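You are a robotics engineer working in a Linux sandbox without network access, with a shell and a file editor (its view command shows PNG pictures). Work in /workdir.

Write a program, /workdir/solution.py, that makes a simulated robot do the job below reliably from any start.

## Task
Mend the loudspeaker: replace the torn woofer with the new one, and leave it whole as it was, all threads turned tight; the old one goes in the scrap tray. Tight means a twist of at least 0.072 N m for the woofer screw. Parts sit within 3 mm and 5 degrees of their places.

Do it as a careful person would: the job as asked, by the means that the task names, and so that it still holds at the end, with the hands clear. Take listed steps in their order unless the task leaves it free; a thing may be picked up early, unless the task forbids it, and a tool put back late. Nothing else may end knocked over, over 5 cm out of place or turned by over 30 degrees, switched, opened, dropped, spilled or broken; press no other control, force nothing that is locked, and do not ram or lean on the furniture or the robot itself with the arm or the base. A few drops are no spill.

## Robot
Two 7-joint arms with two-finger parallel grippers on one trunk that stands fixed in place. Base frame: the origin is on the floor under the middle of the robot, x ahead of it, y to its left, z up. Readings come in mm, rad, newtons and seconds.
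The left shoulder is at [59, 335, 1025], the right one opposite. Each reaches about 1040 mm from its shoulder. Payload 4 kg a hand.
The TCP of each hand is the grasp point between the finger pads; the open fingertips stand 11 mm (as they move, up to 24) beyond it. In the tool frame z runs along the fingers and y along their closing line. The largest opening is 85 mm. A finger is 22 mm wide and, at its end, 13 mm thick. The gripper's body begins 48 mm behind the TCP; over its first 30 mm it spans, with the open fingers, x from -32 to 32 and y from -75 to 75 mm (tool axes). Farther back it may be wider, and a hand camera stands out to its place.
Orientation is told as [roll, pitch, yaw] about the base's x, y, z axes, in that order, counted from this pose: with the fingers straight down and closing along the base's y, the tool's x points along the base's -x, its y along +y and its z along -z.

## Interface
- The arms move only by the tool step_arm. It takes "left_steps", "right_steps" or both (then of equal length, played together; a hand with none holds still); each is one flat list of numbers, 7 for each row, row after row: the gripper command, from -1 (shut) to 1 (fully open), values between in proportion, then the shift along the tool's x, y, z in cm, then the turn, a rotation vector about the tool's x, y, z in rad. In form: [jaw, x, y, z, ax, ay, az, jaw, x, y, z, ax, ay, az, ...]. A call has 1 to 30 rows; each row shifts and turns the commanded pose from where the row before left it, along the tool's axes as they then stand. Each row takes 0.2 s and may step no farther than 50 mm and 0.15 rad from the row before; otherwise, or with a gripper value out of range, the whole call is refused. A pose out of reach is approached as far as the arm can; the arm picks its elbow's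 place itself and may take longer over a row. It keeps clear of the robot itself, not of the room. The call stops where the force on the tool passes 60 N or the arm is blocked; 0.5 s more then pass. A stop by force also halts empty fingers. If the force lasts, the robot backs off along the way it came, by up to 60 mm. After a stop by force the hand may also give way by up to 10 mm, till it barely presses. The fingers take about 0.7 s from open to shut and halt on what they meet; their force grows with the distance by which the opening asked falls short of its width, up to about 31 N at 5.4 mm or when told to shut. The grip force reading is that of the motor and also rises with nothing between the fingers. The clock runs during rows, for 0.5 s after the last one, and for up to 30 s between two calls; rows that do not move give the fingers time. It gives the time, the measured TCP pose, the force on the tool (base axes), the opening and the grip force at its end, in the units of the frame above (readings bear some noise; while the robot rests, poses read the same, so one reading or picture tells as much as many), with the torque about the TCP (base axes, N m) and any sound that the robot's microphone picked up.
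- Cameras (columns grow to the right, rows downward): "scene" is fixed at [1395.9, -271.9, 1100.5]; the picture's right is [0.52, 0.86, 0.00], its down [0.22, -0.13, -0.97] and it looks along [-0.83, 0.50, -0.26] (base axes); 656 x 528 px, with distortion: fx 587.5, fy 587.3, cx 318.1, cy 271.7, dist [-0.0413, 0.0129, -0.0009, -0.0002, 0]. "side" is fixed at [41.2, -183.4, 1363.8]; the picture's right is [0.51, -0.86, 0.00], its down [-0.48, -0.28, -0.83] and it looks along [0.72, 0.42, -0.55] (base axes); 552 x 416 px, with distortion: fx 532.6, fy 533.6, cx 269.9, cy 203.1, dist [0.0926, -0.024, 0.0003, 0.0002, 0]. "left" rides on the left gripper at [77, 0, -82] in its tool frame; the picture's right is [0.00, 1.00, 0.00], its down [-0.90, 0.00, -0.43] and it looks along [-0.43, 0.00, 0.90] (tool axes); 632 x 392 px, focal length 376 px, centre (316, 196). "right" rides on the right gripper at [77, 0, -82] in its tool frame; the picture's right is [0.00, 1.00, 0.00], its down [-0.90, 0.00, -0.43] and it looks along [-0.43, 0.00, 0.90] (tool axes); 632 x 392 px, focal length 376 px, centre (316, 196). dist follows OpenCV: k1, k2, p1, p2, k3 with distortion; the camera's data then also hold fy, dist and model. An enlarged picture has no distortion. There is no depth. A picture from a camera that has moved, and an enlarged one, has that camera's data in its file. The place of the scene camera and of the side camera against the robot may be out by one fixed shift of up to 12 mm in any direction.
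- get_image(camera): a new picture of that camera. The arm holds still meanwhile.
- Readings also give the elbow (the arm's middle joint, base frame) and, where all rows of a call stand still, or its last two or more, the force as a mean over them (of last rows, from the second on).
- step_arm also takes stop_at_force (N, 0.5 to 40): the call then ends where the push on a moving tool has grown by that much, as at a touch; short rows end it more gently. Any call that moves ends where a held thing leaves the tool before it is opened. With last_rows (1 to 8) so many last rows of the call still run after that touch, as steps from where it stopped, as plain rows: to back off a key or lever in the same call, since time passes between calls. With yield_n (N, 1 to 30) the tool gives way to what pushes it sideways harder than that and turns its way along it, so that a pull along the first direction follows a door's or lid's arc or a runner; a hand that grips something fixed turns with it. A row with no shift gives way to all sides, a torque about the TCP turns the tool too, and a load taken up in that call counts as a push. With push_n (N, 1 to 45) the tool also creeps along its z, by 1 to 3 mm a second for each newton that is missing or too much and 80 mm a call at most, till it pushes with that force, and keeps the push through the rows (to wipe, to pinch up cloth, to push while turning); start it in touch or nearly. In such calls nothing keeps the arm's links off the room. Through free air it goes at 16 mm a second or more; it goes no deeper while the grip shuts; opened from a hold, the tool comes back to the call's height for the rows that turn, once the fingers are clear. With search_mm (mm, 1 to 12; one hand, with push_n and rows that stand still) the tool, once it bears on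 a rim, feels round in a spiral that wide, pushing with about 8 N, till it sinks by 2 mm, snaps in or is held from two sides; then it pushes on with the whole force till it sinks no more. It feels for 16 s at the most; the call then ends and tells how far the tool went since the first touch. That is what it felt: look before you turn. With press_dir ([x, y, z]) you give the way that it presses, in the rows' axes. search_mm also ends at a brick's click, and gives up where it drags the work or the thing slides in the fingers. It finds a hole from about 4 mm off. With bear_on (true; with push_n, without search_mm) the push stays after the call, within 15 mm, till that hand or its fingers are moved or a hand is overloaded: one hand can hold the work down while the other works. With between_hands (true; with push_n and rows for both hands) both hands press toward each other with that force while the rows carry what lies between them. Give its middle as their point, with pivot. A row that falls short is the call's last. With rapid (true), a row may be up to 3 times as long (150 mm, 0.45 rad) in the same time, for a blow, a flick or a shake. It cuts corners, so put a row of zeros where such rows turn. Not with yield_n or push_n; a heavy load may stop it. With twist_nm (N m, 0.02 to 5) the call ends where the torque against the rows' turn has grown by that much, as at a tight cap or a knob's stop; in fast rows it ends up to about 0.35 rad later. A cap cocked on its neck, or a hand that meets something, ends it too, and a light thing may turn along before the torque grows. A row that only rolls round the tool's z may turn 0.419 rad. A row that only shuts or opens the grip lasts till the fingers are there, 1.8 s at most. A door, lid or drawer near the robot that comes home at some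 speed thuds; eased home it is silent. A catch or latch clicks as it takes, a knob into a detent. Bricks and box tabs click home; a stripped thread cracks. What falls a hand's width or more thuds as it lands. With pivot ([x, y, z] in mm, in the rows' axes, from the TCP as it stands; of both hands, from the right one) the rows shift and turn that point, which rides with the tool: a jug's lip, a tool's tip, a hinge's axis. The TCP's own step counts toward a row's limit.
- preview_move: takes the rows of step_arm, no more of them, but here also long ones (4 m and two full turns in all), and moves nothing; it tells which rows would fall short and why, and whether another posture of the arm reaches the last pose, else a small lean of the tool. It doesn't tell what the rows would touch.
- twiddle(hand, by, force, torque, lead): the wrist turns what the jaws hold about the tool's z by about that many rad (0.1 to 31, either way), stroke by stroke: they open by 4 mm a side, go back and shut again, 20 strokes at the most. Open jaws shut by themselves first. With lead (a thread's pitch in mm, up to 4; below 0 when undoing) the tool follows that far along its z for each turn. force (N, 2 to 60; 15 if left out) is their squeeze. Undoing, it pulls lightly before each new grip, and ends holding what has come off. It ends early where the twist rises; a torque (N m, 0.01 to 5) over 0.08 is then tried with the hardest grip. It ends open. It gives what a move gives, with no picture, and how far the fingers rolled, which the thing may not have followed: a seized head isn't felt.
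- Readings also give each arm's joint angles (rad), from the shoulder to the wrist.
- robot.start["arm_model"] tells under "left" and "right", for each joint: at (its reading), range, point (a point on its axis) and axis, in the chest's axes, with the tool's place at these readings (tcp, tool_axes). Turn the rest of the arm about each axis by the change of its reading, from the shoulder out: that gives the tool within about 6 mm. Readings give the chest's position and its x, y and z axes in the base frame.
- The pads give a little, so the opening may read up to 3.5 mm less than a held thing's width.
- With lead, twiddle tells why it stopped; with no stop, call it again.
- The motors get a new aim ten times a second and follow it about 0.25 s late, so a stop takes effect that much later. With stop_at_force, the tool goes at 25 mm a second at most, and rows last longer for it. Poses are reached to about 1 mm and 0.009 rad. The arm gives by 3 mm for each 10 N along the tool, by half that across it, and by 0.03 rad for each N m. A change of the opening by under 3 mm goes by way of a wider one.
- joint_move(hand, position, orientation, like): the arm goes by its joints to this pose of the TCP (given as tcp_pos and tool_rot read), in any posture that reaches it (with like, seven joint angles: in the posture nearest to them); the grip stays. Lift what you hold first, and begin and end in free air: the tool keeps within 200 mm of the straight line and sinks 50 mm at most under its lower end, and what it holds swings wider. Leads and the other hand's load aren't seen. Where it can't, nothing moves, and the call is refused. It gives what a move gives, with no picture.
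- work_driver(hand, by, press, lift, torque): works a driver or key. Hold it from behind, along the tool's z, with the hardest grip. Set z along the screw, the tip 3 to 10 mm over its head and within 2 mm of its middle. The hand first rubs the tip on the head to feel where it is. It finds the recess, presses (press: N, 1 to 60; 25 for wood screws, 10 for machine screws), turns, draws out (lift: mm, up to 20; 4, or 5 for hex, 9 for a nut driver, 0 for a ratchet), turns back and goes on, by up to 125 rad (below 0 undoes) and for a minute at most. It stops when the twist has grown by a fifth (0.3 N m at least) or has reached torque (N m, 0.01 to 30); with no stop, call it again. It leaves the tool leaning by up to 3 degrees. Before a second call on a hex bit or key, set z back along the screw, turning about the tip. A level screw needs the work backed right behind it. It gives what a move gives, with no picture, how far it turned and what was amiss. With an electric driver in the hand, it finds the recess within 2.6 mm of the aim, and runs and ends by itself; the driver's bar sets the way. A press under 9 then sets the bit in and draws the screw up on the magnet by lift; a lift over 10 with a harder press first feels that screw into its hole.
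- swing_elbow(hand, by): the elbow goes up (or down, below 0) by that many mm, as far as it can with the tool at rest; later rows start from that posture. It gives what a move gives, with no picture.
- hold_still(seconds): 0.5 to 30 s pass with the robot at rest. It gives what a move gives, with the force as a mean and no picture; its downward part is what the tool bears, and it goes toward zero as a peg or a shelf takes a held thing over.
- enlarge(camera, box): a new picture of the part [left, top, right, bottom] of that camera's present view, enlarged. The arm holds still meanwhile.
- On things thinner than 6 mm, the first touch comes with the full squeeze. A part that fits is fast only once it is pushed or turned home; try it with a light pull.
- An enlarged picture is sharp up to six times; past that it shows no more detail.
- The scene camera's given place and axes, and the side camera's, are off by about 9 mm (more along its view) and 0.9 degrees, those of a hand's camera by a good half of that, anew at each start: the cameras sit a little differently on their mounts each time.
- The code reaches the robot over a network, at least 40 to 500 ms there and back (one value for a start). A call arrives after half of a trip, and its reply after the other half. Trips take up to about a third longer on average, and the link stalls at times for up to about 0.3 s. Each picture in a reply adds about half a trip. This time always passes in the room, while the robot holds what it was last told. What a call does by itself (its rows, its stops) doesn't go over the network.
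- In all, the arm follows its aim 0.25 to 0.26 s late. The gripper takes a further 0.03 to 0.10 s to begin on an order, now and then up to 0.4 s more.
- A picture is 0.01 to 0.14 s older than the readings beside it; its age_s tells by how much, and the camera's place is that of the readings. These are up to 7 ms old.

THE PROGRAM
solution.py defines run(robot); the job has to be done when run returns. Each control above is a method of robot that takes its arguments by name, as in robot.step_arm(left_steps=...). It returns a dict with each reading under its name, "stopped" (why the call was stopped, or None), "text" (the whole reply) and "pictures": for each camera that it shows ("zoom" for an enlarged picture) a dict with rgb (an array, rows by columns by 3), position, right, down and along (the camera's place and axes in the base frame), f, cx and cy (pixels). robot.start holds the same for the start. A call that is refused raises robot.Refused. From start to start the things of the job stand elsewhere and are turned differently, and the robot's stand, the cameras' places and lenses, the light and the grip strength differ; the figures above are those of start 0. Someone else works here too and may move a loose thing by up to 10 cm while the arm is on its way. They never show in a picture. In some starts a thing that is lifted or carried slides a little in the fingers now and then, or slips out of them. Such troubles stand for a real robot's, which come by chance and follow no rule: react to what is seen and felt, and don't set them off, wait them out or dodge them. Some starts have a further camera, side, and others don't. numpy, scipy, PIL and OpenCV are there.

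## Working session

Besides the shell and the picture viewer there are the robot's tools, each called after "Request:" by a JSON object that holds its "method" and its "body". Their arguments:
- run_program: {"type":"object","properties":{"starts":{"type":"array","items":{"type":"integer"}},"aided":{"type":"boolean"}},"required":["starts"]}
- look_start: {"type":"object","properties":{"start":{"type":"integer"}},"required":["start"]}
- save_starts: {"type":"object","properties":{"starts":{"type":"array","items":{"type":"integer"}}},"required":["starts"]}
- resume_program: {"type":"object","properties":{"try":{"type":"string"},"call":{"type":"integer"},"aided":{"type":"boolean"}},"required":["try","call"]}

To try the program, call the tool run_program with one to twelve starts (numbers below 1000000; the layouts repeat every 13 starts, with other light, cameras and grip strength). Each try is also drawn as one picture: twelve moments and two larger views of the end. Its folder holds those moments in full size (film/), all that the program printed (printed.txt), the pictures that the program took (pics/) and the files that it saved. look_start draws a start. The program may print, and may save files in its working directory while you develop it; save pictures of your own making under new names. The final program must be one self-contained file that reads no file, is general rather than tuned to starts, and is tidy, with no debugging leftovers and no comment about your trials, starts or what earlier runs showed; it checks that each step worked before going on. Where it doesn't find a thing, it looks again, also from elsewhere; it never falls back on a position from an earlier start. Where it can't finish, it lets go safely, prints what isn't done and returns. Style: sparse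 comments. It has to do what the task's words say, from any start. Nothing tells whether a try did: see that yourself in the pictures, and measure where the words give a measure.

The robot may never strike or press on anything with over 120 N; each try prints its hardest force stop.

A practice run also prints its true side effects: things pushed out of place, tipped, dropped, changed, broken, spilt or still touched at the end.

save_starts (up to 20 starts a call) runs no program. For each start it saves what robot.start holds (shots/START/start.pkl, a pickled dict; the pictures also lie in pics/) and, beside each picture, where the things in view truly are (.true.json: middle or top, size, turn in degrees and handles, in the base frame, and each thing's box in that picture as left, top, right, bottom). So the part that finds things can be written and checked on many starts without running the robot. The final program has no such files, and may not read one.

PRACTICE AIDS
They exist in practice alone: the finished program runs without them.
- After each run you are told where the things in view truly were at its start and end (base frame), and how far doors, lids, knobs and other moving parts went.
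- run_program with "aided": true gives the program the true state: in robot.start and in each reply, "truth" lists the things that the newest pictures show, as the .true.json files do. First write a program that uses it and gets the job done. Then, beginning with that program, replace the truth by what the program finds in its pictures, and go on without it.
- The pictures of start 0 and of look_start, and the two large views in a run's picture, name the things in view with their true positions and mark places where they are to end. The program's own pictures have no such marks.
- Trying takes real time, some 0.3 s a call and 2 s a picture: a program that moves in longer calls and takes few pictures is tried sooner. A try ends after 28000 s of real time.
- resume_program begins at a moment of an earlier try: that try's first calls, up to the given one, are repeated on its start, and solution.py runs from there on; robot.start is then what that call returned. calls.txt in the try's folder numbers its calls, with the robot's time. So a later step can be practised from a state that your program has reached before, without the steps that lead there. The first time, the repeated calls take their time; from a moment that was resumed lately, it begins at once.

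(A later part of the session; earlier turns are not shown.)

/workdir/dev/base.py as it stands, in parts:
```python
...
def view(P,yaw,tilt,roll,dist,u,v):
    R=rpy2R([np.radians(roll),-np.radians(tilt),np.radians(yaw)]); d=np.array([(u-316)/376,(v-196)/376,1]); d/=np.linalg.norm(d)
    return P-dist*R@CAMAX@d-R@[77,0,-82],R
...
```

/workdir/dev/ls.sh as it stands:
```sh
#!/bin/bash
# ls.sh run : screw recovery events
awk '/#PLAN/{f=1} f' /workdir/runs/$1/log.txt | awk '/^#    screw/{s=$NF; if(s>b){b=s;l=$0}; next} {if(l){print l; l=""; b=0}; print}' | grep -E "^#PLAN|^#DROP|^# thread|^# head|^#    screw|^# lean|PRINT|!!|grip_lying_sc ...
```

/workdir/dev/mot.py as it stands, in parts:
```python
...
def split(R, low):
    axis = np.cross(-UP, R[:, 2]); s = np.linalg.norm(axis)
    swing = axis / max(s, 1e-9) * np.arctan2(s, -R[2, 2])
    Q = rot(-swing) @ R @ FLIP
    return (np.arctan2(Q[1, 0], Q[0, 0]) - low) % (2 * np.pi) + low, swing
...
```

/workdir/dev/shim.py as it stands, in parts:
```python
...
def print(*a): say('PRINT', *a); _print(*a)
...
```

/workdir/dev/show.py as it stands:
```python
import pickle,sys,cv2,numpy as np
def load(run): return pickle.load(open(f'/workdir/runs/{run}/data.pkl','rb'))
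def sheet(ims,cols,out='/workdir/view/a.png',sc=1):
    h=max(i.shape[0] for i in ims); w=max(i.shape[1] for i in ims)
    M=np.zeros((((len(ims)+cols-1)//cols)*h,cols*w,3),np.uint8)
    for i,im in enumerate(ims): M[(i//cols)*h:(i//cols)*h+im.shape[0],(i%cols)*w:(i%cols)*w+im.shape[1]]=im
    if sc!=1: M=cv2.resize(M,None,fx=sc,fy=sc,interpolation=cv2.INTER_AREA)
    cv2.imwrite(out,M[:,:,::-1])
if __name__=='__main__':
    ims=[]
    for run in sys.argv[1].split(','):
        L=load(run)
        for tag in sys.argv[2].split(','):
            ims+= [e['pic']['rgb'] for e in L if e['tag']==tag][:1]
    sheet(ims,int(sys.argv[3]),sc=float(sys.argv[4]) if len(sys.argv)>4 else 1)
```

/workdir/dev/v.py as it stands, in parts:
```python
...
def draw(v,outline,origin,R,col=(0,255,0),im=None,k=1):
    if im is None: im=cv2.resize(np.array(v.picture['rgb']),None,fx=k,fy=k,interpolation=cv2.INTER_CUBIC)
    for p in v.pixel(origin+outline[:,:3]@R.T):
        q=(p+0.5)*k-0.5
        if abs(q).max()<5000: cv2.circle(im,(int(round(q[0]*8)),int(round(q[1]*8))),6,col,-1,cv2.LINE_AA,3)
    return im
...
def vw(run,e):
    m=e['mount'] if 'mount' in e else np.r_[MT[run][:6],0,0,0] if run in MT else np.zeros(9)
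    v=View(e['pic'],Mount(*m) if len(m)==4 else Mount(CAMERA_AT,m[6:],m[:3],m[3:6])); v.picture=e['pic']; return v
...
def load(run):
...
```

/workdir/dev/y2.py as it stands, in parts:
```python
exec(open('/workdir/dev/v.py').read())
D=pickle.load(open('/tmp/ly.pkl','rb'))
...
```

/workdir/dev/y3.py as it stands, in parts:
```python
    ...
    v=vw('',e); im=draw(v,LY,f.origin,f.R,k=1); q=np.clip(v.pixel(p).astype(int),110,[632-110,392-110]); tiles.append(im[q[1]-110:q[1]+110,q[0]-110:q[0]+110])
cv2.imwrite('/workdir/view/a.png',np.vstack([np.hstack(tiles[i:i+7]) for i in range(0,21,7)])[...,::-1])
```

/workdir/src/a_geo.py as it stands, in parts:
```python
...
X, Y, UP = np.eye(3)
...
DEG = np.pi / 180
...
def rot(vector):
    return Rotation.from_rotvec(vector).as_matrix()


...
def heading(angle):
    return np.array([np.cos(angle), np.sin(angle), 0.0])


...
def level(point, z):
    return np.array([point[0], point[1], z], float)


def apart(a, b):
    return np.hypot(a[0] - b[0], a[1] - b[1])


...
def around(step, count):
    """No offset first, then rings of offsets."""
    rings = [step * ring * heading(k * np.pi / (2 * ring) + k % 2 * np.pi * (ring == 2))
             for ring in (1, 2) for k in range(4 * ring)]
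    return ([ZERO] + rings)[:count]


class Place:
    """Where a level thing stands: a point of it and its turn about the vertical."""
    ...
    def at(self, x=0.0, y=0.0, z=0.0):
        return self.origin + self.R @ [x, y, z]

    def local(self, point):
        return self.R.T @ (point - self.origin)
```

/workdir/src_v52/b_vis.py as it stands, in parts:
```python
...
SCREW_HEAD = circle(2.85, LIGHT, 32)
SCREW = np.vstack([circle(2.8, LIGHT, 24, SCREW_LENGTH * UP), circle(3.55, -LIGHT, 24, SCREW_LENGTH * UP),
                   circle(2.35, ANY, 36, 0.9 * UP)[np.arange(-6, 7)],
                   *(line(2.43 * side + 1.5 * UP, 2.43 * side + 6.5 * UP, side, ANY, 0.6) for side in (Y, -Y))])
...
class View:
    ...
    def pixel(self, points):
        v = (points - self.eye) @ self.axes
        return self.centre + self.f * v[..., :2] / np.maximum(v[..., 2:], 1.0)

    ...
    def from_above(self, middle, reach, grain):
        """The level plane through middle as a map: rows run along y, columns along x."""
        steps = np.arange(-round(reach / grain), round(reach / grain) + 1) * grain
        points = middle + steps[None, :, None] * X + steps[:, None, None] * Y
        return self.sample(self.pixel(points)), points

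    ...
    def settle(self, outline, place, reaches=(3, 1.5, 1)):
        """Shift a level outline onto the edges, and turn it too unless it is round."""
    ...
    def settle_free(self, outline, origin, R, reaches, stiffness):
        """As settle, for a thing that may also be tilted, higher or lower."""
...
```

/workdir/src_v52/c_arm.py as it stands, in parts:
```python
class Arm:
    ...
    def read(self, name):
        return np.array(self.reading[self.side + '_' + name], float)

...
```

```bash
cd /workdir; cat > /tmp/a.py <<'E'
exec(open('/workdir/dev/v.py').read())
tiles=[];B=[]
for s in (320,321):
    L=load('054_start%d'%s)
    for e in L:
        if e['tag'].endswith('take_lying_screw'):
            B.append(e); v=vw('',e); c=Place(*e['cabinet']); goal=Place(c.at(-58,-58),c.yaw+45*DEG); lying=goal.R@rot(-78*DEG*Y)
            fits=[v.settle_free(SCREW, goal.at(6, 0, 2) + shift, lying, (0.9, 0.5, 0.25), 0.3) for shift in around(1.5, 13)]
            tip,R,sup=max(fits,key=lambda f:f[2])
            im=draw(v,SCREW,tip,R); q=v.pixel(goal.at(z=3)).astype(int); im=im[max(0,q[1]-130):,q[0]-100:q[0]+100][:240].copy(); im=cv2.resize(im,(200,240))
            cv2.putText(im,'%.2f'%sup,(2,14),0,0.5,(255,255,0)); tiles.append(im)
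print(len(tiles)); pickle.dump(B,open('/tmp/B.pkl','wb'))
tiles+= [tiles[0]*0]*(-len(tiles)%8)
cv2.imwrite('/workdir/view/a.png',np.vstack([np.hstack(tiles[i:i+8]) for i in range(0,len(tiles),8)])[...,::-1])
E
python /tmp/a.py; dev/ls.sh 054_start321 | grep -vE "SL/GL l 16|TL/SL l 13" | cut -c1-110 | head -60
```

```text
17
#PLAN (-39,39) {screw: [38.342819717725824]}
# head [-0.26 0.31] true (([0.03,0.1 ,0.16]),0,18.0)
#DROP screw row 3
# thread [-50. 95.] None true (([-43.16,61.69,8.16]),0)
# head [3.36 -33.84] true (([3.87,-33.78,1.16]),0,21.0)
# head [0.42 0.17] true (([0.89,-0.12,0.16]),0,21.0)
# lean [0. -0. 0.] true (([-0.01,-0.45,0.76]),1)
 122 252 stand_screw l 11 {saf: 1.5} [593.8 325.6 904.5] w 8.9 j 1.52 1.50 !! [TOUCH]
# head [0.71 -0.4] true (([0.48,-0.25,0.16]),0,29.0)
#PLAN (39,39) {screw: [54.48187200958753]}
# head [0.14 0.2] true (([0.63,-0.02,0.16]),0,-27.0)
#DROP screw row 2
# thread [50. 135.] None true (([44.22,73.47,3.16]),78)
# head None true (([-11.21,-60.77,-3.84]),78,-13.0)
# thread [50. 95.] (([45.14,72.88]),90,np.float64(0.28)) true (([44.22,73.47,3.16]),78)
 149 299 TL/SL/GL l 4 [688.4 256. 896.9] w 9.3 j 0.94 -1.49 
# screw [-52.7 -52.58 -3.52] [-0.74 -0.61 0.27] 0.47
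 161 328 TL/SL/GL l 4 [574.3 134.8 894.3] w 8.9 j 1.34 1.83 
# screw [-51.88 -51.61 1.54] [-0.75 -0.64 0.18] 0.51
# thread [-50. -50.] (([-55.77,-57.34]),40,np.float64(0.37)) true (([-57.69,-58.13,3.16]),78)
 178 365 TL/SL/GL l 4 [576.4 134.4 894.4] w 8.8 j 1.34 -0.89 
# screw [-53.38 -53.48 4.51] [-0.75 -0.63 0.2] 0.44
 191 394 TL/SL/GL l 4 [572.7 134.7 894.1] w 8.9 j 1.34 1.84 
# screw [-51.79 -51.84 -6.08] [-0.74 -0.63 0.24] 0.48
# thread [-50. -50.] (([-60.74,-57.98]),30,np.float64(0.32)) true (([-57.76,-57.9 ,3.16]),78)
 207 431 TL/SL/GL l 4 [570. 134.8 894.5] w 9.2 j 1.38 -0.74 
# screw [-50.6 -50.73 -4.17] [-0.74 -0.61 0.3] 0.45
 221 462 TL/SL/GL l 4 [573. 132.3 894.3] w 8.7 j 1.33 1.83 
# screw [-55.14 -56.02 1.34] [-0.72 -0.66 0.22] 0.82
 234 489 TL/GL l 16 {saf: 1.5} [557.3 118.2 891.3] w 17.7 j 1.76 -2.06 !! [TOUCH]
 235 491 TL/GL l 4 [557.5 118.2 891.4] w 8.8 j 1.76 -2.06 
# lean [0. 0. -0.] true (([-0.8 ,0.24,-0.53]),2)
 241 508 stand_screw l 11 {saf: 1.5} [690.7 311.3 900.2] w 8.8 j 1.33 2.19 !! [TOUCH]
# head [-0.95 0.55] true (([-0.38,0.78,0.16]),0,-77.0)
#PLAN (39,-39) {screw: [39.66310531735156]}
# head [0.26 0.6] true (([0.38,0.93,0.16]),0,-156.0)
#DROP screw row 1
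# thread [50. 50.] None true (([54.72,136.65,8.16]),0)
# head [-11.54 -9.73] true (([12.43,85.89,1.16]),0,-77.0)
# head None true (([-6.97,-89.78,-3.84]),83,-179.0)
# head None true (([-6.95,-90.18,-3.84]),83,-179.0)
# head None true (([-7.01,-89.91,-3.84]),83,-179.0)
# thread [50. 50.] None true (([54.83,136.69,8.16]),0)
# head [-11.4 -9.32] true (([12.4 ,85.93,1.16]),0,-77.0)
# head None true (([-7.09,-90.62,-3.84]),83,-179.0)
# head None true (([-7.2 ,-90.49,-3.84]),83,-179.0)
# head None true (([-6.77,-90.52,-3.84]),83,-179.0)
# thread [50. 50.] None true (([54.8 ,136.53,8.16]),0)
# head [-11.29 -9.55] true (([12.43,85.77,1.16]),0,-77.0)
# head None true (([-7.25,-90.17,-3.84]),83,-179.0)
# head None true (([-7.21,-90.3 ,-3.84]),83,-179.0)
# head None true (([-7.27,-90.4 ,-3.84]),83,-179.0)
# thread [50. 50.] None true (([54.62,136.6 ,8.16]),0)
# head [-11.36 -9.79] true (([12.23,85.86,1.16]),0,-77.0)
# head None true (([-7.33,-90.16,-3.84]),83,-179.0)
# head None true (([-6.97,-90.05,-3.84]),83,-179.0)
# head None true (([-6.97,-89.98,-3.84]),83,-179.0)
PRINT stopped a fallen screw could not be stood up again
```

View /workdir/view/a.png

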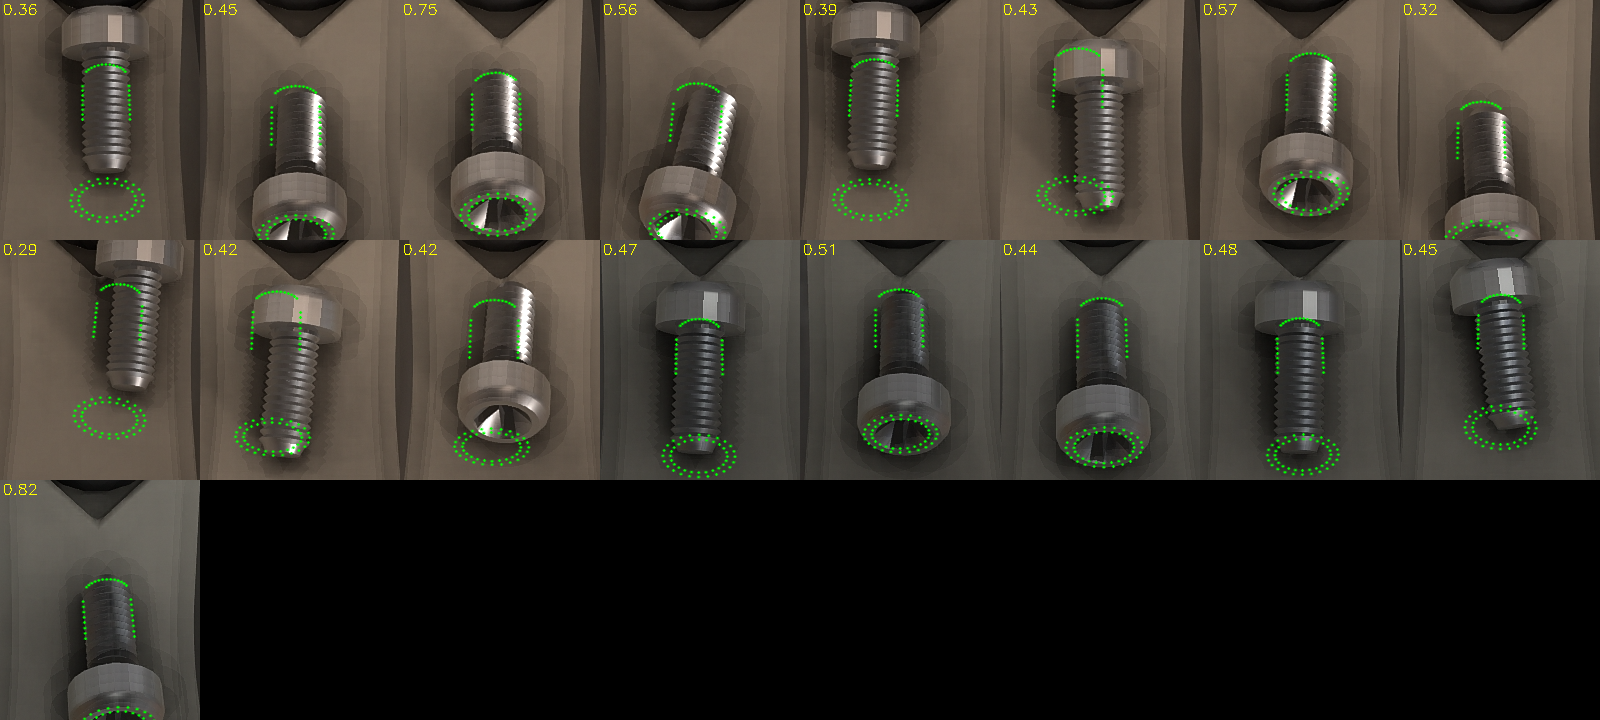

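```bash
cd /workdir; cat > dev/y4.py <<'E'
exec(open('/workdir/dev/v.py').read())
import re
from multiprocessing import Pool
def score(view,head,reach,mode):
    rgb, points = view.from_above(head, reach + 4, 0.15)
    g = rgb.mean(2) if mode==0 else rgb[...,2] if mode==1 else rgb.mean(2)-2*np.maximum(0,rgb[...,0]-1.3*rgb[...,2])
    grey = cv2.GaussianBlur(np.nan_to_num(g), (0, 0), 1.5)
    radius = 0.15 * np.hypot(*np.mgrid[-24:25, -24:25])
    rim = cv2.erode(grey, np.uint8(abs(radius - 3.25) < 0.15))
    recess = cv2.filter2D(grey, -1, (radius < 2.3) / np.sum(radius < 2.3))
    score = (rim - recess) / (abs(rim) + abs(recess) + 20) * (np.linalg.norm(points - head, axis=2) < reach)
    found = view.settle(SCREW_HEAD, Place(points.reshape(-1, 3)[score.argmax()], 0), (0.3, 0.2))
    return found.origin, score.max(), found.support
def one(run):
    out=[]
    for e in load(run):
        if not e['tag'].endswith('see_head') or 'cabinet' not in e: continue
        v=vw('',e); c=Place(*e['cabinet']); wide=e['tag'].endswith('take_stray_screw/see_head')
        S=[t for t in e['truth'] or [] if t['name']=='woofer screw']
        ray=v.axes@np.r_[(np.array([316,196])-v.centre)/v.f,1]
        at=lambda z: v.eye+ray*(z-v.eye[2])/ray[2]
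        tops=[np.array(t['centre'])+8*UP for t in S if t['tilt']<5]
        near=[p for p in tops if apart(p,at(p[2]))<(36 if wide else 7)]
        z=near[0][2] if near else c.origin[2]+(15 if wide or c.local(at(c.origin[2]+12))[1]>60 else 10)
        R=[score(v,at(z),36 if wide else 12,m) for m in (0,1,2)]
        out.append((run,e['n'],wide,bool(near),[(any(apart(o,p)<2.5 for p in tops),s,u) for o,s,u in R],e['truth'] is not None))
    return out
runs=[r.split('/')[-2] for r in sorted(glob.glob('/workdir/runs/05[34]_*/data.pkl')+glob.glob('/workdir/runs/04[0-4]_*/data.pkl'))]
with Pool(8) as p: O=[o for o in sum(p.map(one,runs),[]) if o[5]]
pickle.dump(O,open('/tmp/O.pkl','wb'))
for m in (0,1,2):
    pos=np.sort([o[4][m][1]+.3*o[4][m][2] for o in O if o[4][m][0]]); neg=np.sort([o[4][m][1]+.3*o[4][m][2] for o in O if not o[4][m][0]])
    print(m,len(pos),'pos',pos[:14],'\n ',len(neg),'neg',neg[::-1][:40],'missed',sum(o[3] and not o[4][m][0] for o in O))
E
time python dev/y4.py
```

```text
0 336 pos [0.34 0.35 0.36 0.36 0.38 0.38 0.38 0.39 0.39 0.4  0.4  0.4  0.41 0.42] 
  51 neg [0.63 0.63 0.62 0.62 0.61 0.61 0.61 0.58 0.57 0.56 0.52 0.44 0.43 0.42 0.36 0.36 0.35 0.35 0.33 0.31 0.27 0.26 0.25 0.25 0.24 0.2  0.17 0.17 0.15 0.15 0.14 0.13 0.13 0.12 0.12 0.12 0.12 0.11 0.1
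 0.09] missed 1
1 336 pos [0.33 0.35 0.36 0.36 0.38 0.38 0.39 0.39 0.4  0.4  0.4  0.41 0.41 0.42] 
  51 neg [0.66 0.65 0.64 0.64 0.61 0.61 0.61 0.6  0.58 0.56 0.52 0.49 0.43 0.41 0.35 0.35 0.34 0.34 0.33 0.32 0.3  0.26 0.25 0.25 0.24 0.21 0.21 0.17 0.16 0.16 0.16 0.15 0.15 0.15 0.14 0.14 0.13 0.13 0.12
 0.12] missed 1
2 337 pos [0.31 0.34 0.35 0.36 0.36 0.38 0.38 0.39 0.39 0.4  0.4  0.4  0.41 0.42] 
  50 neg [0.69 0.67 0.67 0.66 0.66 0.65 0.64 0.64 0.62 0.61 0.57 0.55 0.44 0.42 0.35 0.29 0.26 0.24 0.2  0.19 0.19 0.18 0.17 0.17 0.15 0.15 0.13 0.13 0.12 0.12 0.12 0.11 0.1  0.09 0.09 0.08 0.07 0.07 0.02
 0.02] missed 0
real	0m48.142s
user	1m22.252s
sys	0m5.257s
```

```bash
cd /workdir; cat > dev/y5.py <<'E'
exec(open('/workdir/dev/v.py').read())
from multiprocessing import Pool
D=pickle.load(open('/tmp/ly.pkl','rb'))
for s in (320,321,323):
    for e in load('054_start%d'%s):
        if e['tag'].endswith('see_thread'):
            v=vw('',e)
            for t in e['truth']:
                if t['name']=='woofer screw' and 60<t['tilt']<100 and (abs(v.pixel(np.array(t['centre']))-[316,196])<[260,140]).all(): D.append((t,e))
def thread(view, middle, reach,ST,BL):
    rgb, points = view.from_above(middle, reach + 8, 0.2)
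    ripple, best = rgb.mean(2), []
    ripple = np.nan_to_num(ripple - cv2.blur(ripple, (5, 5)))
    ripple /= cv2.GaussianBlur(abs(ripple), (0, 0), 2) + 0.1
    for yaw in np.arange(0, 180, 10) * DEG:
        phase = 2 * np.pi / 0.8 * points @ heading(yaw)
        power = np.hypot(*(cv2.GaussianBlur(ripple * wave(phase), (0, 0), 5) for wave in (np.sin, np.cos)))
        step = np.int32(np.round(ST * heading(yaw)[1::-1]))
        score = np.min([np.roll(power, k * step, (0, 1)) for k in (-1, 0, 1)], 0)
        if BL: score=cv2.GaussianBlur(score,(0,0),BL)
        score=score[40:-40, 40:-40]
        best.append((score.max(), yaw, points[40:-40, 40:-40].reshape(-1, 3)[score.argmax()]))
    return max(best, key=lambda b: b[0])
def f(a):
    pos=[];neg=[];err=[]
    for t,e in D:
        c=Place(*e['cabinet']); v=vw('',e); p=level(t['centre'],c.origin[2]+5)
        s,yaw,o=thread(v,p,9,*a)
        if t['yaw']==-42: continue
        if 60<t['tilt']<100: pos.append(s); err.append(abs((o-p)@rot(yaw*UP))[:2])
        else: neg.append(s)
    err=np.sort(err,0)
    return '%s %d pos %s neg %s ax %s sd %.2f lat %s'%(a,len(pos),np.sort(pos).round(2)[[0,1,2,10]],np.sort(neg).round(2)[-3:],err[[0,1,3,14,-4,-2,-1],0].round(1),err[:,0].std(),err[[14,-3,-2,-1],1].round(1))
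with Pool(8) as p: print(*p.map(f,[(15,0),(17,0),(19,0),(21,0),(15,4),(17,4),(19,4),(15,7)]),sep='\n')
E
python dev/y5.py
```

```text
(15, 0) 29 pos [0.27 0.31 0.32 0.37] neg [0.18 0.2  0.21] ax [0.2 0.6 1.2 2.2 3.1 3.7 4.1] sd 0.86 lat [0.8 2.  2.1 2.4]
(17, 0) 29 pos [0.26 0.3  0.32 0.36] neg [0.19 0.21 0.21] ax [0.4 0.7 1.4 2.  2.8 3.  3.6] sd 0.71 lat [0.7 1.6 1.6 2.2]
(19, 0) 29 pos [0.25 0.28 0.3  0.36] neg [0.2  0.2  0.22] ax [0.6 0.9 1.5 2.1 2.9 3.2 3.4] sd 0.65 lat [0.8 1.5 1.7 2.1]
(21, 0) 29 pos [0.24 0.28 0.29 0.35] neg [0.17 0.22 0.22] ax [0.2 1.  1.4 2.3 2.8 2.8 3. ] sd 0.62 lat [0.6 1.6 1.8 2.1]
(15, 4) 29 pos [0.2  0.21 0.22 0.28] neg [0.13 0.14 0.15] ax [0.6 1.2 1.4 2.2 3.3 3.5 4.4] sd 0.81 lat [0.7 1.5 1.5 2.8]
(17, 4) 29 pos [0.19 0.2  0.21 0.27] neg [0.14 0.14 0.15] ax [1.3 1.4 1.6 2.2 3.  3.2 3.2] sd 0.54 lat [0.8 1.5 1.8 2.6]
(19, 4) 29 pos [0.17 0.2  0.2  0.24] neg [0.13 0.14 0.15] ax [1.1 1.3 1.6 2.3 2.8 3.  3.1] sd 0.49 lat [0.8 1.5 1.5 2.3]
(15, 7) 29 pos [0.16 0.16 0.17 0.22] neg [0.1  0.11 0.13] ax [1.4 1.5 1.6 2.4 2.9 3.3 3.3] sd 0.52 lat [0.6 1.4 1.4 2.6]
```

```bash
cd /workdir; ls; wc -l src/*.py src_v52/*.py; diff <(cat src_v52/*.py) <(cat src/*.py) | wc -l; cat dev/build.sh
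```

```text
dev
pics
runs
shots
solution.py
src
src_driver
src_fingers
src_v37
src_v42
src_v45
src_v49
src_v52
start0
view
   101 src/a_geo.py
   197 src/b_vis.py
   129 src/c_arm.py
   833 src/d_job.py
   100 src_v52/a_geo.py
   197 src_v52/b_vis.py
   129 src_v52/c_arm.py
   735 src_v52/d_job.py
  2421 total
151
#!/bin/bash
cd /workdir
cat src/[a-z]_*.py > solution.py
[ "$1" = debug ] && cat dev/shim.py >> solution.py
[ -n "$2" ] && cat "$2" >> solution.py
python -c "import runpy; runpy.run_path('solution.py')" && wc -l solution.py
```

```bash
cd /workdir; cat src/a_geo.py src/b_vis.py
```

```text
"""Replace the loudspeaker's torn woofer, using the left hand and its camera; the right hand flips the driver's bar."""
from contextlib import suppress
from typing import NamedTuple

import cv2
import numpy as np
from scipy.optimize import least_squares
from scipy.spatial.transform import Rotation

X, Y, UP = np.eye(3)
ZERO = np.zeros(3)
FLIP = np.diag([-1.0, 1.0, -1.0])
SHOULDER = np.array([60.0, 335.0, 1025.0])
DEG = np.pi / 180
CAMERA_AT = np.array([76.9, 0.0, -81.6])
CAMERA_AXES = np.array([[0, 1, 0], [-0.90259, 0, -0.43051], [-0.43051, 0, 0.90259]]).T
FINGERTIPS, FINGER_CORNER = np.array([0.0, 0.0, 22.0]), np.array([-11.0, 0.0, 22.0])
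WRIST, REACH = np.array([0.0, 0.0, -309.0]), 726
HAND_BALLS = np.array([[0, 42, -55, 20], [0, -42, -55, 20], [0, 0, -90, 45], [0, 0, -150, 46], [0, 0, -215, 48],
                       [70, 0, -95, 24], [50, 0, -150, 36]])

# Sizes of the parts in mm. The cabinet's own frame lies on its upper face, in the middle of the woofer.
CABINET_HEIGHT, WOOFER_HEIGHT, BLOCK_HEIGHT, TRAY_HEIGHT, TRAY_FLOOR, HOLE_DEPTH = 130, 51, 70, 30, 4, 64
DRIVER_LENGTH, DRIVER_GRIP, BAR_HEIGHT, SCREW_LENGTH, SCREW_GRIP, PITCH = 220.25, 197, 102, 16, 13.5, 0.8
FLANGE, TIGHT_HEAD, LOOSE_HEAD, LYING_HEIGHT = 1, 5, 10, 47
PROOF_TWIST = 0.13
CORNERS = [(-39, 39), (39, -39), (39, 39), (-39, -39)]
PARKING = {(-39, 39): (-55, 136), (39, 39): (55, 136), (39, -39): (55, 86), (-39, -39): (-55, 86)}


class Trouble(Exception):
    pass


class Slipped(Trouble):
    pass


def rot(vector):
    return Rotation.from_rotvec(vector).as_matrix()


def rotvec(R):
    return Rotation.from_matrix(R).as_rotvec()


def heading(angle):
    return np.array([np.cos(angle), np.sin(angle), 0.0])


def bearing(vector):
    return np.arctan2(vector[1], vector[0])


def level(point, z):
    return np.array([point[0], point[1], z], float)


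def apart(a, b):
    return np.hypot(a[0] - b[0], a[1] - b[1])


def wrap(angle, period=2 * np.pi):
    return (angle + period / 2) % period - period / 2


def radial(point, shoulder=SHOULDER):
    return bearing(point - shoulder)


def attitude(yaw, lean=0.0, toward=None):
    """Fingers down and turned by yaw, then swung by lean toward a heading (the yaw itself if none)."""
    swing = np.cross(heading(yaw if toward is None else toward), UP)
    return rot(lean * swing) @ rot(yaw * UP) @ FLIP


def best_of(places, enough=0.0):
    return max((place for place in places if place and place.support >= enough), key=lambda p: p.support, default=None)


def around(step, count):
    """No offset first, then rings of offsets."""
    rings = [step * ring * heading(k * np.pi / (2 * ring) + k % 2 * np.pi * (ring == 2))
             for ring in (1, 2) for k in range(4 * ring)]
    return ([ZERO] + rings)[:count]


class Place:
    """Where a level thing stands: a point of it and its turn about the vertical."""

    def __init__(self, origin, yaw, support=0.0):
        self.origin, self.yaw, self.support = np.array(origin, float), yaw, support
        self.R = rot(yaw * UP)

    def at(self, x=0.0, y=0.0, z=0.0):
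        return self.origin + self.R @ [x, y, z]

    def local(self, point):
        return self.R.T @ (point - self.origin)


# An outline has one row for each edge point: its place, the direction across the edge, the direction
# along it, and the mix of red, green and blue that rises across it (none where any change will do).
LIGHT = np.array([1.0, 1.0, 1.0]) / 3
WARM = np.array([1.0, 0.0, -1.0])
BROWN = np.array([0.7, 0.0, -1.4])
RED = np.array([1.0, -1.0, 0.0])
ANY = ZERO


def line(a, b, across, rise, step, inset=0.0):
    length = np.linalg.norm(np.subtract(b, a))
    along, count = np.subtract(b, a) / length, max(2, round((length - 2 * inset) / step))
    spaced = inset + (np.arange(count) + 0.5) / count * (length - 2 * inset)
    return np.array([[*(a + s * along), *across / np.linalg.norm(across), *along, *rise] for s in spaced])


def polygon(corners, rise, step, inset=0.0, normal=UP):
    """Sides of a polygon that runs anticlockwise about normal; rise grows outward."""
    sides = zip(np.array(corners, float), np.roll(corners, -1, 0))
    return np.vstack([line(a, b, np.cross(b - a, normal), rise, step, inset) for a, b in sides])


def rectangle(width, depth, rise, step, inset=0.0, middle=(0, 0, 0)):
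    corners = np.array([[1, 1, 0], [-1, 1, 0], [-1, -1, 0], [1, -1, 0]]) * [width / 2, depth / 2, 0]
    return polygon(corners + middle, rise, step, inset)


def circle(radius, rise, count, middle=(0, 0, 0)):
    turns = np.arange(count) * 2 * np.pi / count
    return np.array([[*(middle + radius * heading(a)), *heading(a), *heading(a + np.pi / 2), *rise] for a in turns])


def plus(reach, half, rise, z=0.0):
    arm = np.array([[reach, -half, z], [reach, half, z], [half, half, z]])
    return polygon(np.vstack([arm @ rot(k * np.pi / 2 * UP).T for k in range(4)]), rise, 0.7, 0.6)


def lying_woofer():
    """The woofer on its side, with its plug toward +x, as it shows from above."""
    edges = [circle(29, WARM, 48, (0, 0, -51))[15:34]]
    edges[0][:, 3:6] = -UP
    for side in (Y, -Y):
        edges += [line(30 * side - 48 * UP, 30 * side - 32 * UP, side, WARM, 2),
                  line(49 * side - 42 * X - 2 * UP, 49 * side + 42 * X - 2 * UP, side, WARM, 7),
                  line(34 * side - 49 * X - 4 * UP, 46 * side - 49 * X - 4 * UP, -UP, WARM, 2),
                  line(16 * side + 49 * X, 44 * side + 49 * X, UP, WARM, 4)]
    edges = np.vstack(edges)
    edges[:, :9] = (edges[:, :9].reshape(-1, 3) @ rot(68 * DEG * Y).T).reshape(-1, 9)
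    return edges


CROSS = plus(5, 1.12, -Y)
PANEL = polygon([[21.1, -13, 126], [21.1, 13, 126], [21.1, 13, 190], [21.1, -13, 190]], X, 1, 1.5, X)
DRIVER = np.vstack([PANEL, plus(5, 1.12, -Y, DRIVER_LENGTH)])
BLOCK_HOLE = circle(5.5, LIGHT, 24)
SCREW_HEAD = circle(2.85, LIGHT, 32)
SCREW = np.vstack([circle(2.8, LIGHT, 24, SCREW_LENGTH * UP), circle(3.55, -LIGHT, 24, SCREW_LENGTH * UP),
                   circle(2.35, ANY, 36, 0.9 * UP)[np.arange(-6, 7)],
                   *(line(2.43 * side + 1.5 * UP, 2.43 * side + 6.5 * UP, side, ANY, 0.6) for side in (Y, -Y))])
CONE = circle(34.15, WARM, 72)
WOOFER = np.vstack([CONE, rectangle(97.8, 97.8, X + WARM / 2, 3, 9)])
LYING_WOOFER = lying_woofer()
BOX = np.vstack([circle(33.3, LIGHT, 60, (0, 102, 1.5)), rectangle(150, 230, BROWN, 6, 3, (0, 40, 0))])
CABINET = np.vstack([BOX, rectangle(100, 100, LIGHT, 5, 8, (0, 0, 0.5))])
OPEN_CABINET = np.vstack([BOX] + [circle(4, -WARM, 16, (x, y, -3)) for x, y in CORNERS])
TRAY = rectangle(170, 170, -RED, 6, 15)


class Mount(NamedTuple):
    """How the left hand's camera sits."""
    seat: np.ndarray = CAMERA_AT  # its told place, in the tool's axes
    bias: np.ndarray = ZERO  # what the arm's readings add to its told places
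    shift: np.ndarray = ZERO  # its true place and turn from the told ones, in its own axes
    turn: np.ndarray = ZERO


class View:
    """A picture of the left hand's camera."""

    def __init__(self, picture, mount):
        axes = Rotation.from_matrix(np.array([picture[k] for k in ('right', 'down', 'along')]).T).as_matrix()
        told = picture['position'] + mount.bias
        self.eye, self.axes = told + axes @ mount.shift, axes @ rot(mount.turn)
        self.tool_axes = axes @ CAMERA_AXES.T
        self.tcp = told - self.tool_axes @ mount.seat
        self.f = picture['f']
        self.centre = np.array([picture['cx'], picture['cy']]) - 0.5
        self.rgb = cv2.GaussianBlur(np.float32(picture['rgb']), (0, 0), 0.8)

    def pixel(self, points):
        v = (points - self.eye) @ self.axes
        return self.centre + self.f * v[..., :2] / np.maximum(v[..., 2:], 1.0)

    def in_hand(self, origin, R):
        return self.tool_axes.T @ (origin - self.tcp), self.tool_axes.T @ R

    def in_room(self, origin, R):
        return self.tcp + self.tool_axes @ origin, self.tool_axes @ R

    def sample(self, pixels):
        pixels = np.float32(np.clip(pixels, -9, 9999))
        return cv2.remap(self.rgb, pixels[..., 0], pixels[..., 1], cv2.INTER_LINEAR, borderValue=(np.nan,) * 3)

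    def from_above(self, middle, reach, grain):
        """The level plane through middle as a map: rows run along y, columns along x."""
        steps = np.arange(-round(reach / grain), round(reach / grain) + 1) * grain
        points = middle + steps[None, :, None] * X + steps[:, None, None] * Y
        return self.sample(self.pixel(points)), points

    def edges(self, points, along, across, rise, reach):
        """For each point, the strongest edge within reach (mm): its pixel, its normal and its contrast."""
        at = self.pixel(points)
        tangent = self.pixel(points + 0.1 * along) - at
        normal = tangent[:, ::-1] * [1, -1] / np.linalg.norm(tangent, axis=1, keepdims=True)
        scale = np.sum((self.pixel(points + 0.1 * across) - at) * normal, 1) * 10
        normal *= np.sign(scale)[:, None]
        half = int(np.clip(2 * reach * np.median(abs(scale)), 4, 120)) + 3
        steps = np.arange(-half, half + 1) / 2
        rgb = self.sample(at[:, None] + steps[None, :, None] * normal[:, None])
        seen = ~np.isnan(rgb).any((1, 2))
        rgb = np.nan_to_num(rgb)
        change = rgb[:, 4:] - rgb[:, :-4]
        slope = np.where(rise.any(1)[:, None], np.einsum('nmc,nc->nm', change, rise), abs(change).max(2))
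        rows, best = np.arange(len(at)), slope[:, 1:-1].argmax(1) + 1
        a, b, c = (slope[rows, best + k] for k in (-1, 0, 1))
        offset = steps[best + 2] + np.clip((a - c) / np.minimum(a - 2 * b + c, -1e-6), -1, 1) / 4
        contrast = b / (rgb[rows, best + 2].mean(1) + 15) * (seen & (b >= a) & (b >= c))
        return at + offset[:, None] * normal, normal, contrast, abs(scale)

    def fit(self, outline, pose, guess, reaches, stiffness=0.0):
        """Adjust the numbers that pose() takes till the outline lies on edges; also gives the share that does."""
        guess = np.array(guess, float)
        numbers = guess
        for reach in reaches:
            origin, R = pose(numbers)
            found, normal, contrast, scale = self.edges(
                origin + outline[:, :3] @ R.T, outline[:, 6:9] @ R.T, outline[:, 3:6] @ R.T, outline[:, 9:], reach)
            weight = np.clip(contrast / 0.08 - 0.5, 0, 1)
            slack = max(0.4, reach * np.median(scale) / 4)

            def misses(numbers):
                origin, R = pose(numbers)
                return np.sum((self.pixel(origin + outline[:, :3] @ R.T) - found) * normal, 1)

            numbers = least_squares(lambda n: np.append(weight * misses(n), (stiffness + 1e-3) * (n - guess)),
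                                    numbers, loss='cauchy', f_scale=slack, x_scale='jac', max_nfev=15).x
        return numbers, np.mean((weight > 0.5) * (abs(misses(numbers)) < np.maximum(0.8, 0.4 * scale)))

    def settle(self, outline, place, reaches=(3, 1.5, 1)):
        """Shift a level outline onto the edges, and turn it too unless it is round."""
        turns = float(np.ptp(np.linalg.norm(outline[:, :2], axis=1)) > 0.1)

        def pose(n):
            return place.origin + level(n, 0), rot((place.yaw + turns * n[2]) * UP)

        numbers, support = self.fit(outline, pose, ZERO, reaches)
        return Place(pose(numbers)[0], place.yaw + turns * numbers[2], support)

    def settle_free(self, outline, origin, R, reaches, stiffness):
        """As settle, for a thing that may also be tilted, higher or lower."""
        middle = outline[:, :3].mean(0)

        def pose(n):
            turned = R @ rot(n[3:] / 100)
            return origin + R @ (middle + n[:3]) - turned @ middle, turned

        numbers, support = self.fit(outline, pose, np.zeros(6), reaches, stiffness)
        return *pose(numbers), support

    def search(self, outline, middle, reach, yaws, grain):
        """The place within reach of middle, at its height, where the outline fits best."""
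        size = int(np.abs(outline[:, :3]).max() * 1.5 / grain) + 2
        rgb, points = self.from_above(middle, reach + size * grain, grain)
        rgb = cv2.GaussianBlur(rgb, (0, 0), 1.0)
        rises, kind = np.unique(outline[:, 9:], axis=0, return_inverse=True)
        fields = []
        for rise in rises:
            slope = np.dstack(np.gradient(rgb @ rise)[::-1])
            slope /= np.linalg.norm(slope, axis=2, keepdims=True) + 0.04 * (rgb.mean(2, keepdims=True) + 15)
            fields.append(np.float32(np.nan_to_num(slope)))
        best = []
        for yaw in yaws:
            R = rot(yaw * UP)
            rays = middle + outline[:, :3] @ R.T - self.eye
            flat = self.eye - middle + rays * (middle - self.eye)[2] / rays[:, 2:]
            cells = np.clip(np.int32(np.round(flat[:, :2] / grain)) + size, 0, 2 * size)
            score = 0
            for k, field in enumerate(fields):
                stencil, mine = np.zeros((2 * size + 1, 2 * size + 1, 2), np.float32), kind.ravel() == k
                np.add.at(stencil, (cells[mine, 1], cells[mine, 0]), (outline[mine, 3:6] @ R.T)[:, :2])
                score = score + cv2.matchTemplate(field, stencil, cv2.TM_CCORR)
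            _, top, _, (column, row) = cv2.minMaxLoc(score)
            best.append((top, yaw, points[row + size, column + size]))
        _, yaw, origin = max(best, key=lambda b: b[0])
        return self.settle(outline, Place(origin, yaw), (2 * grain, grain, min(grain, 1.0)))
```

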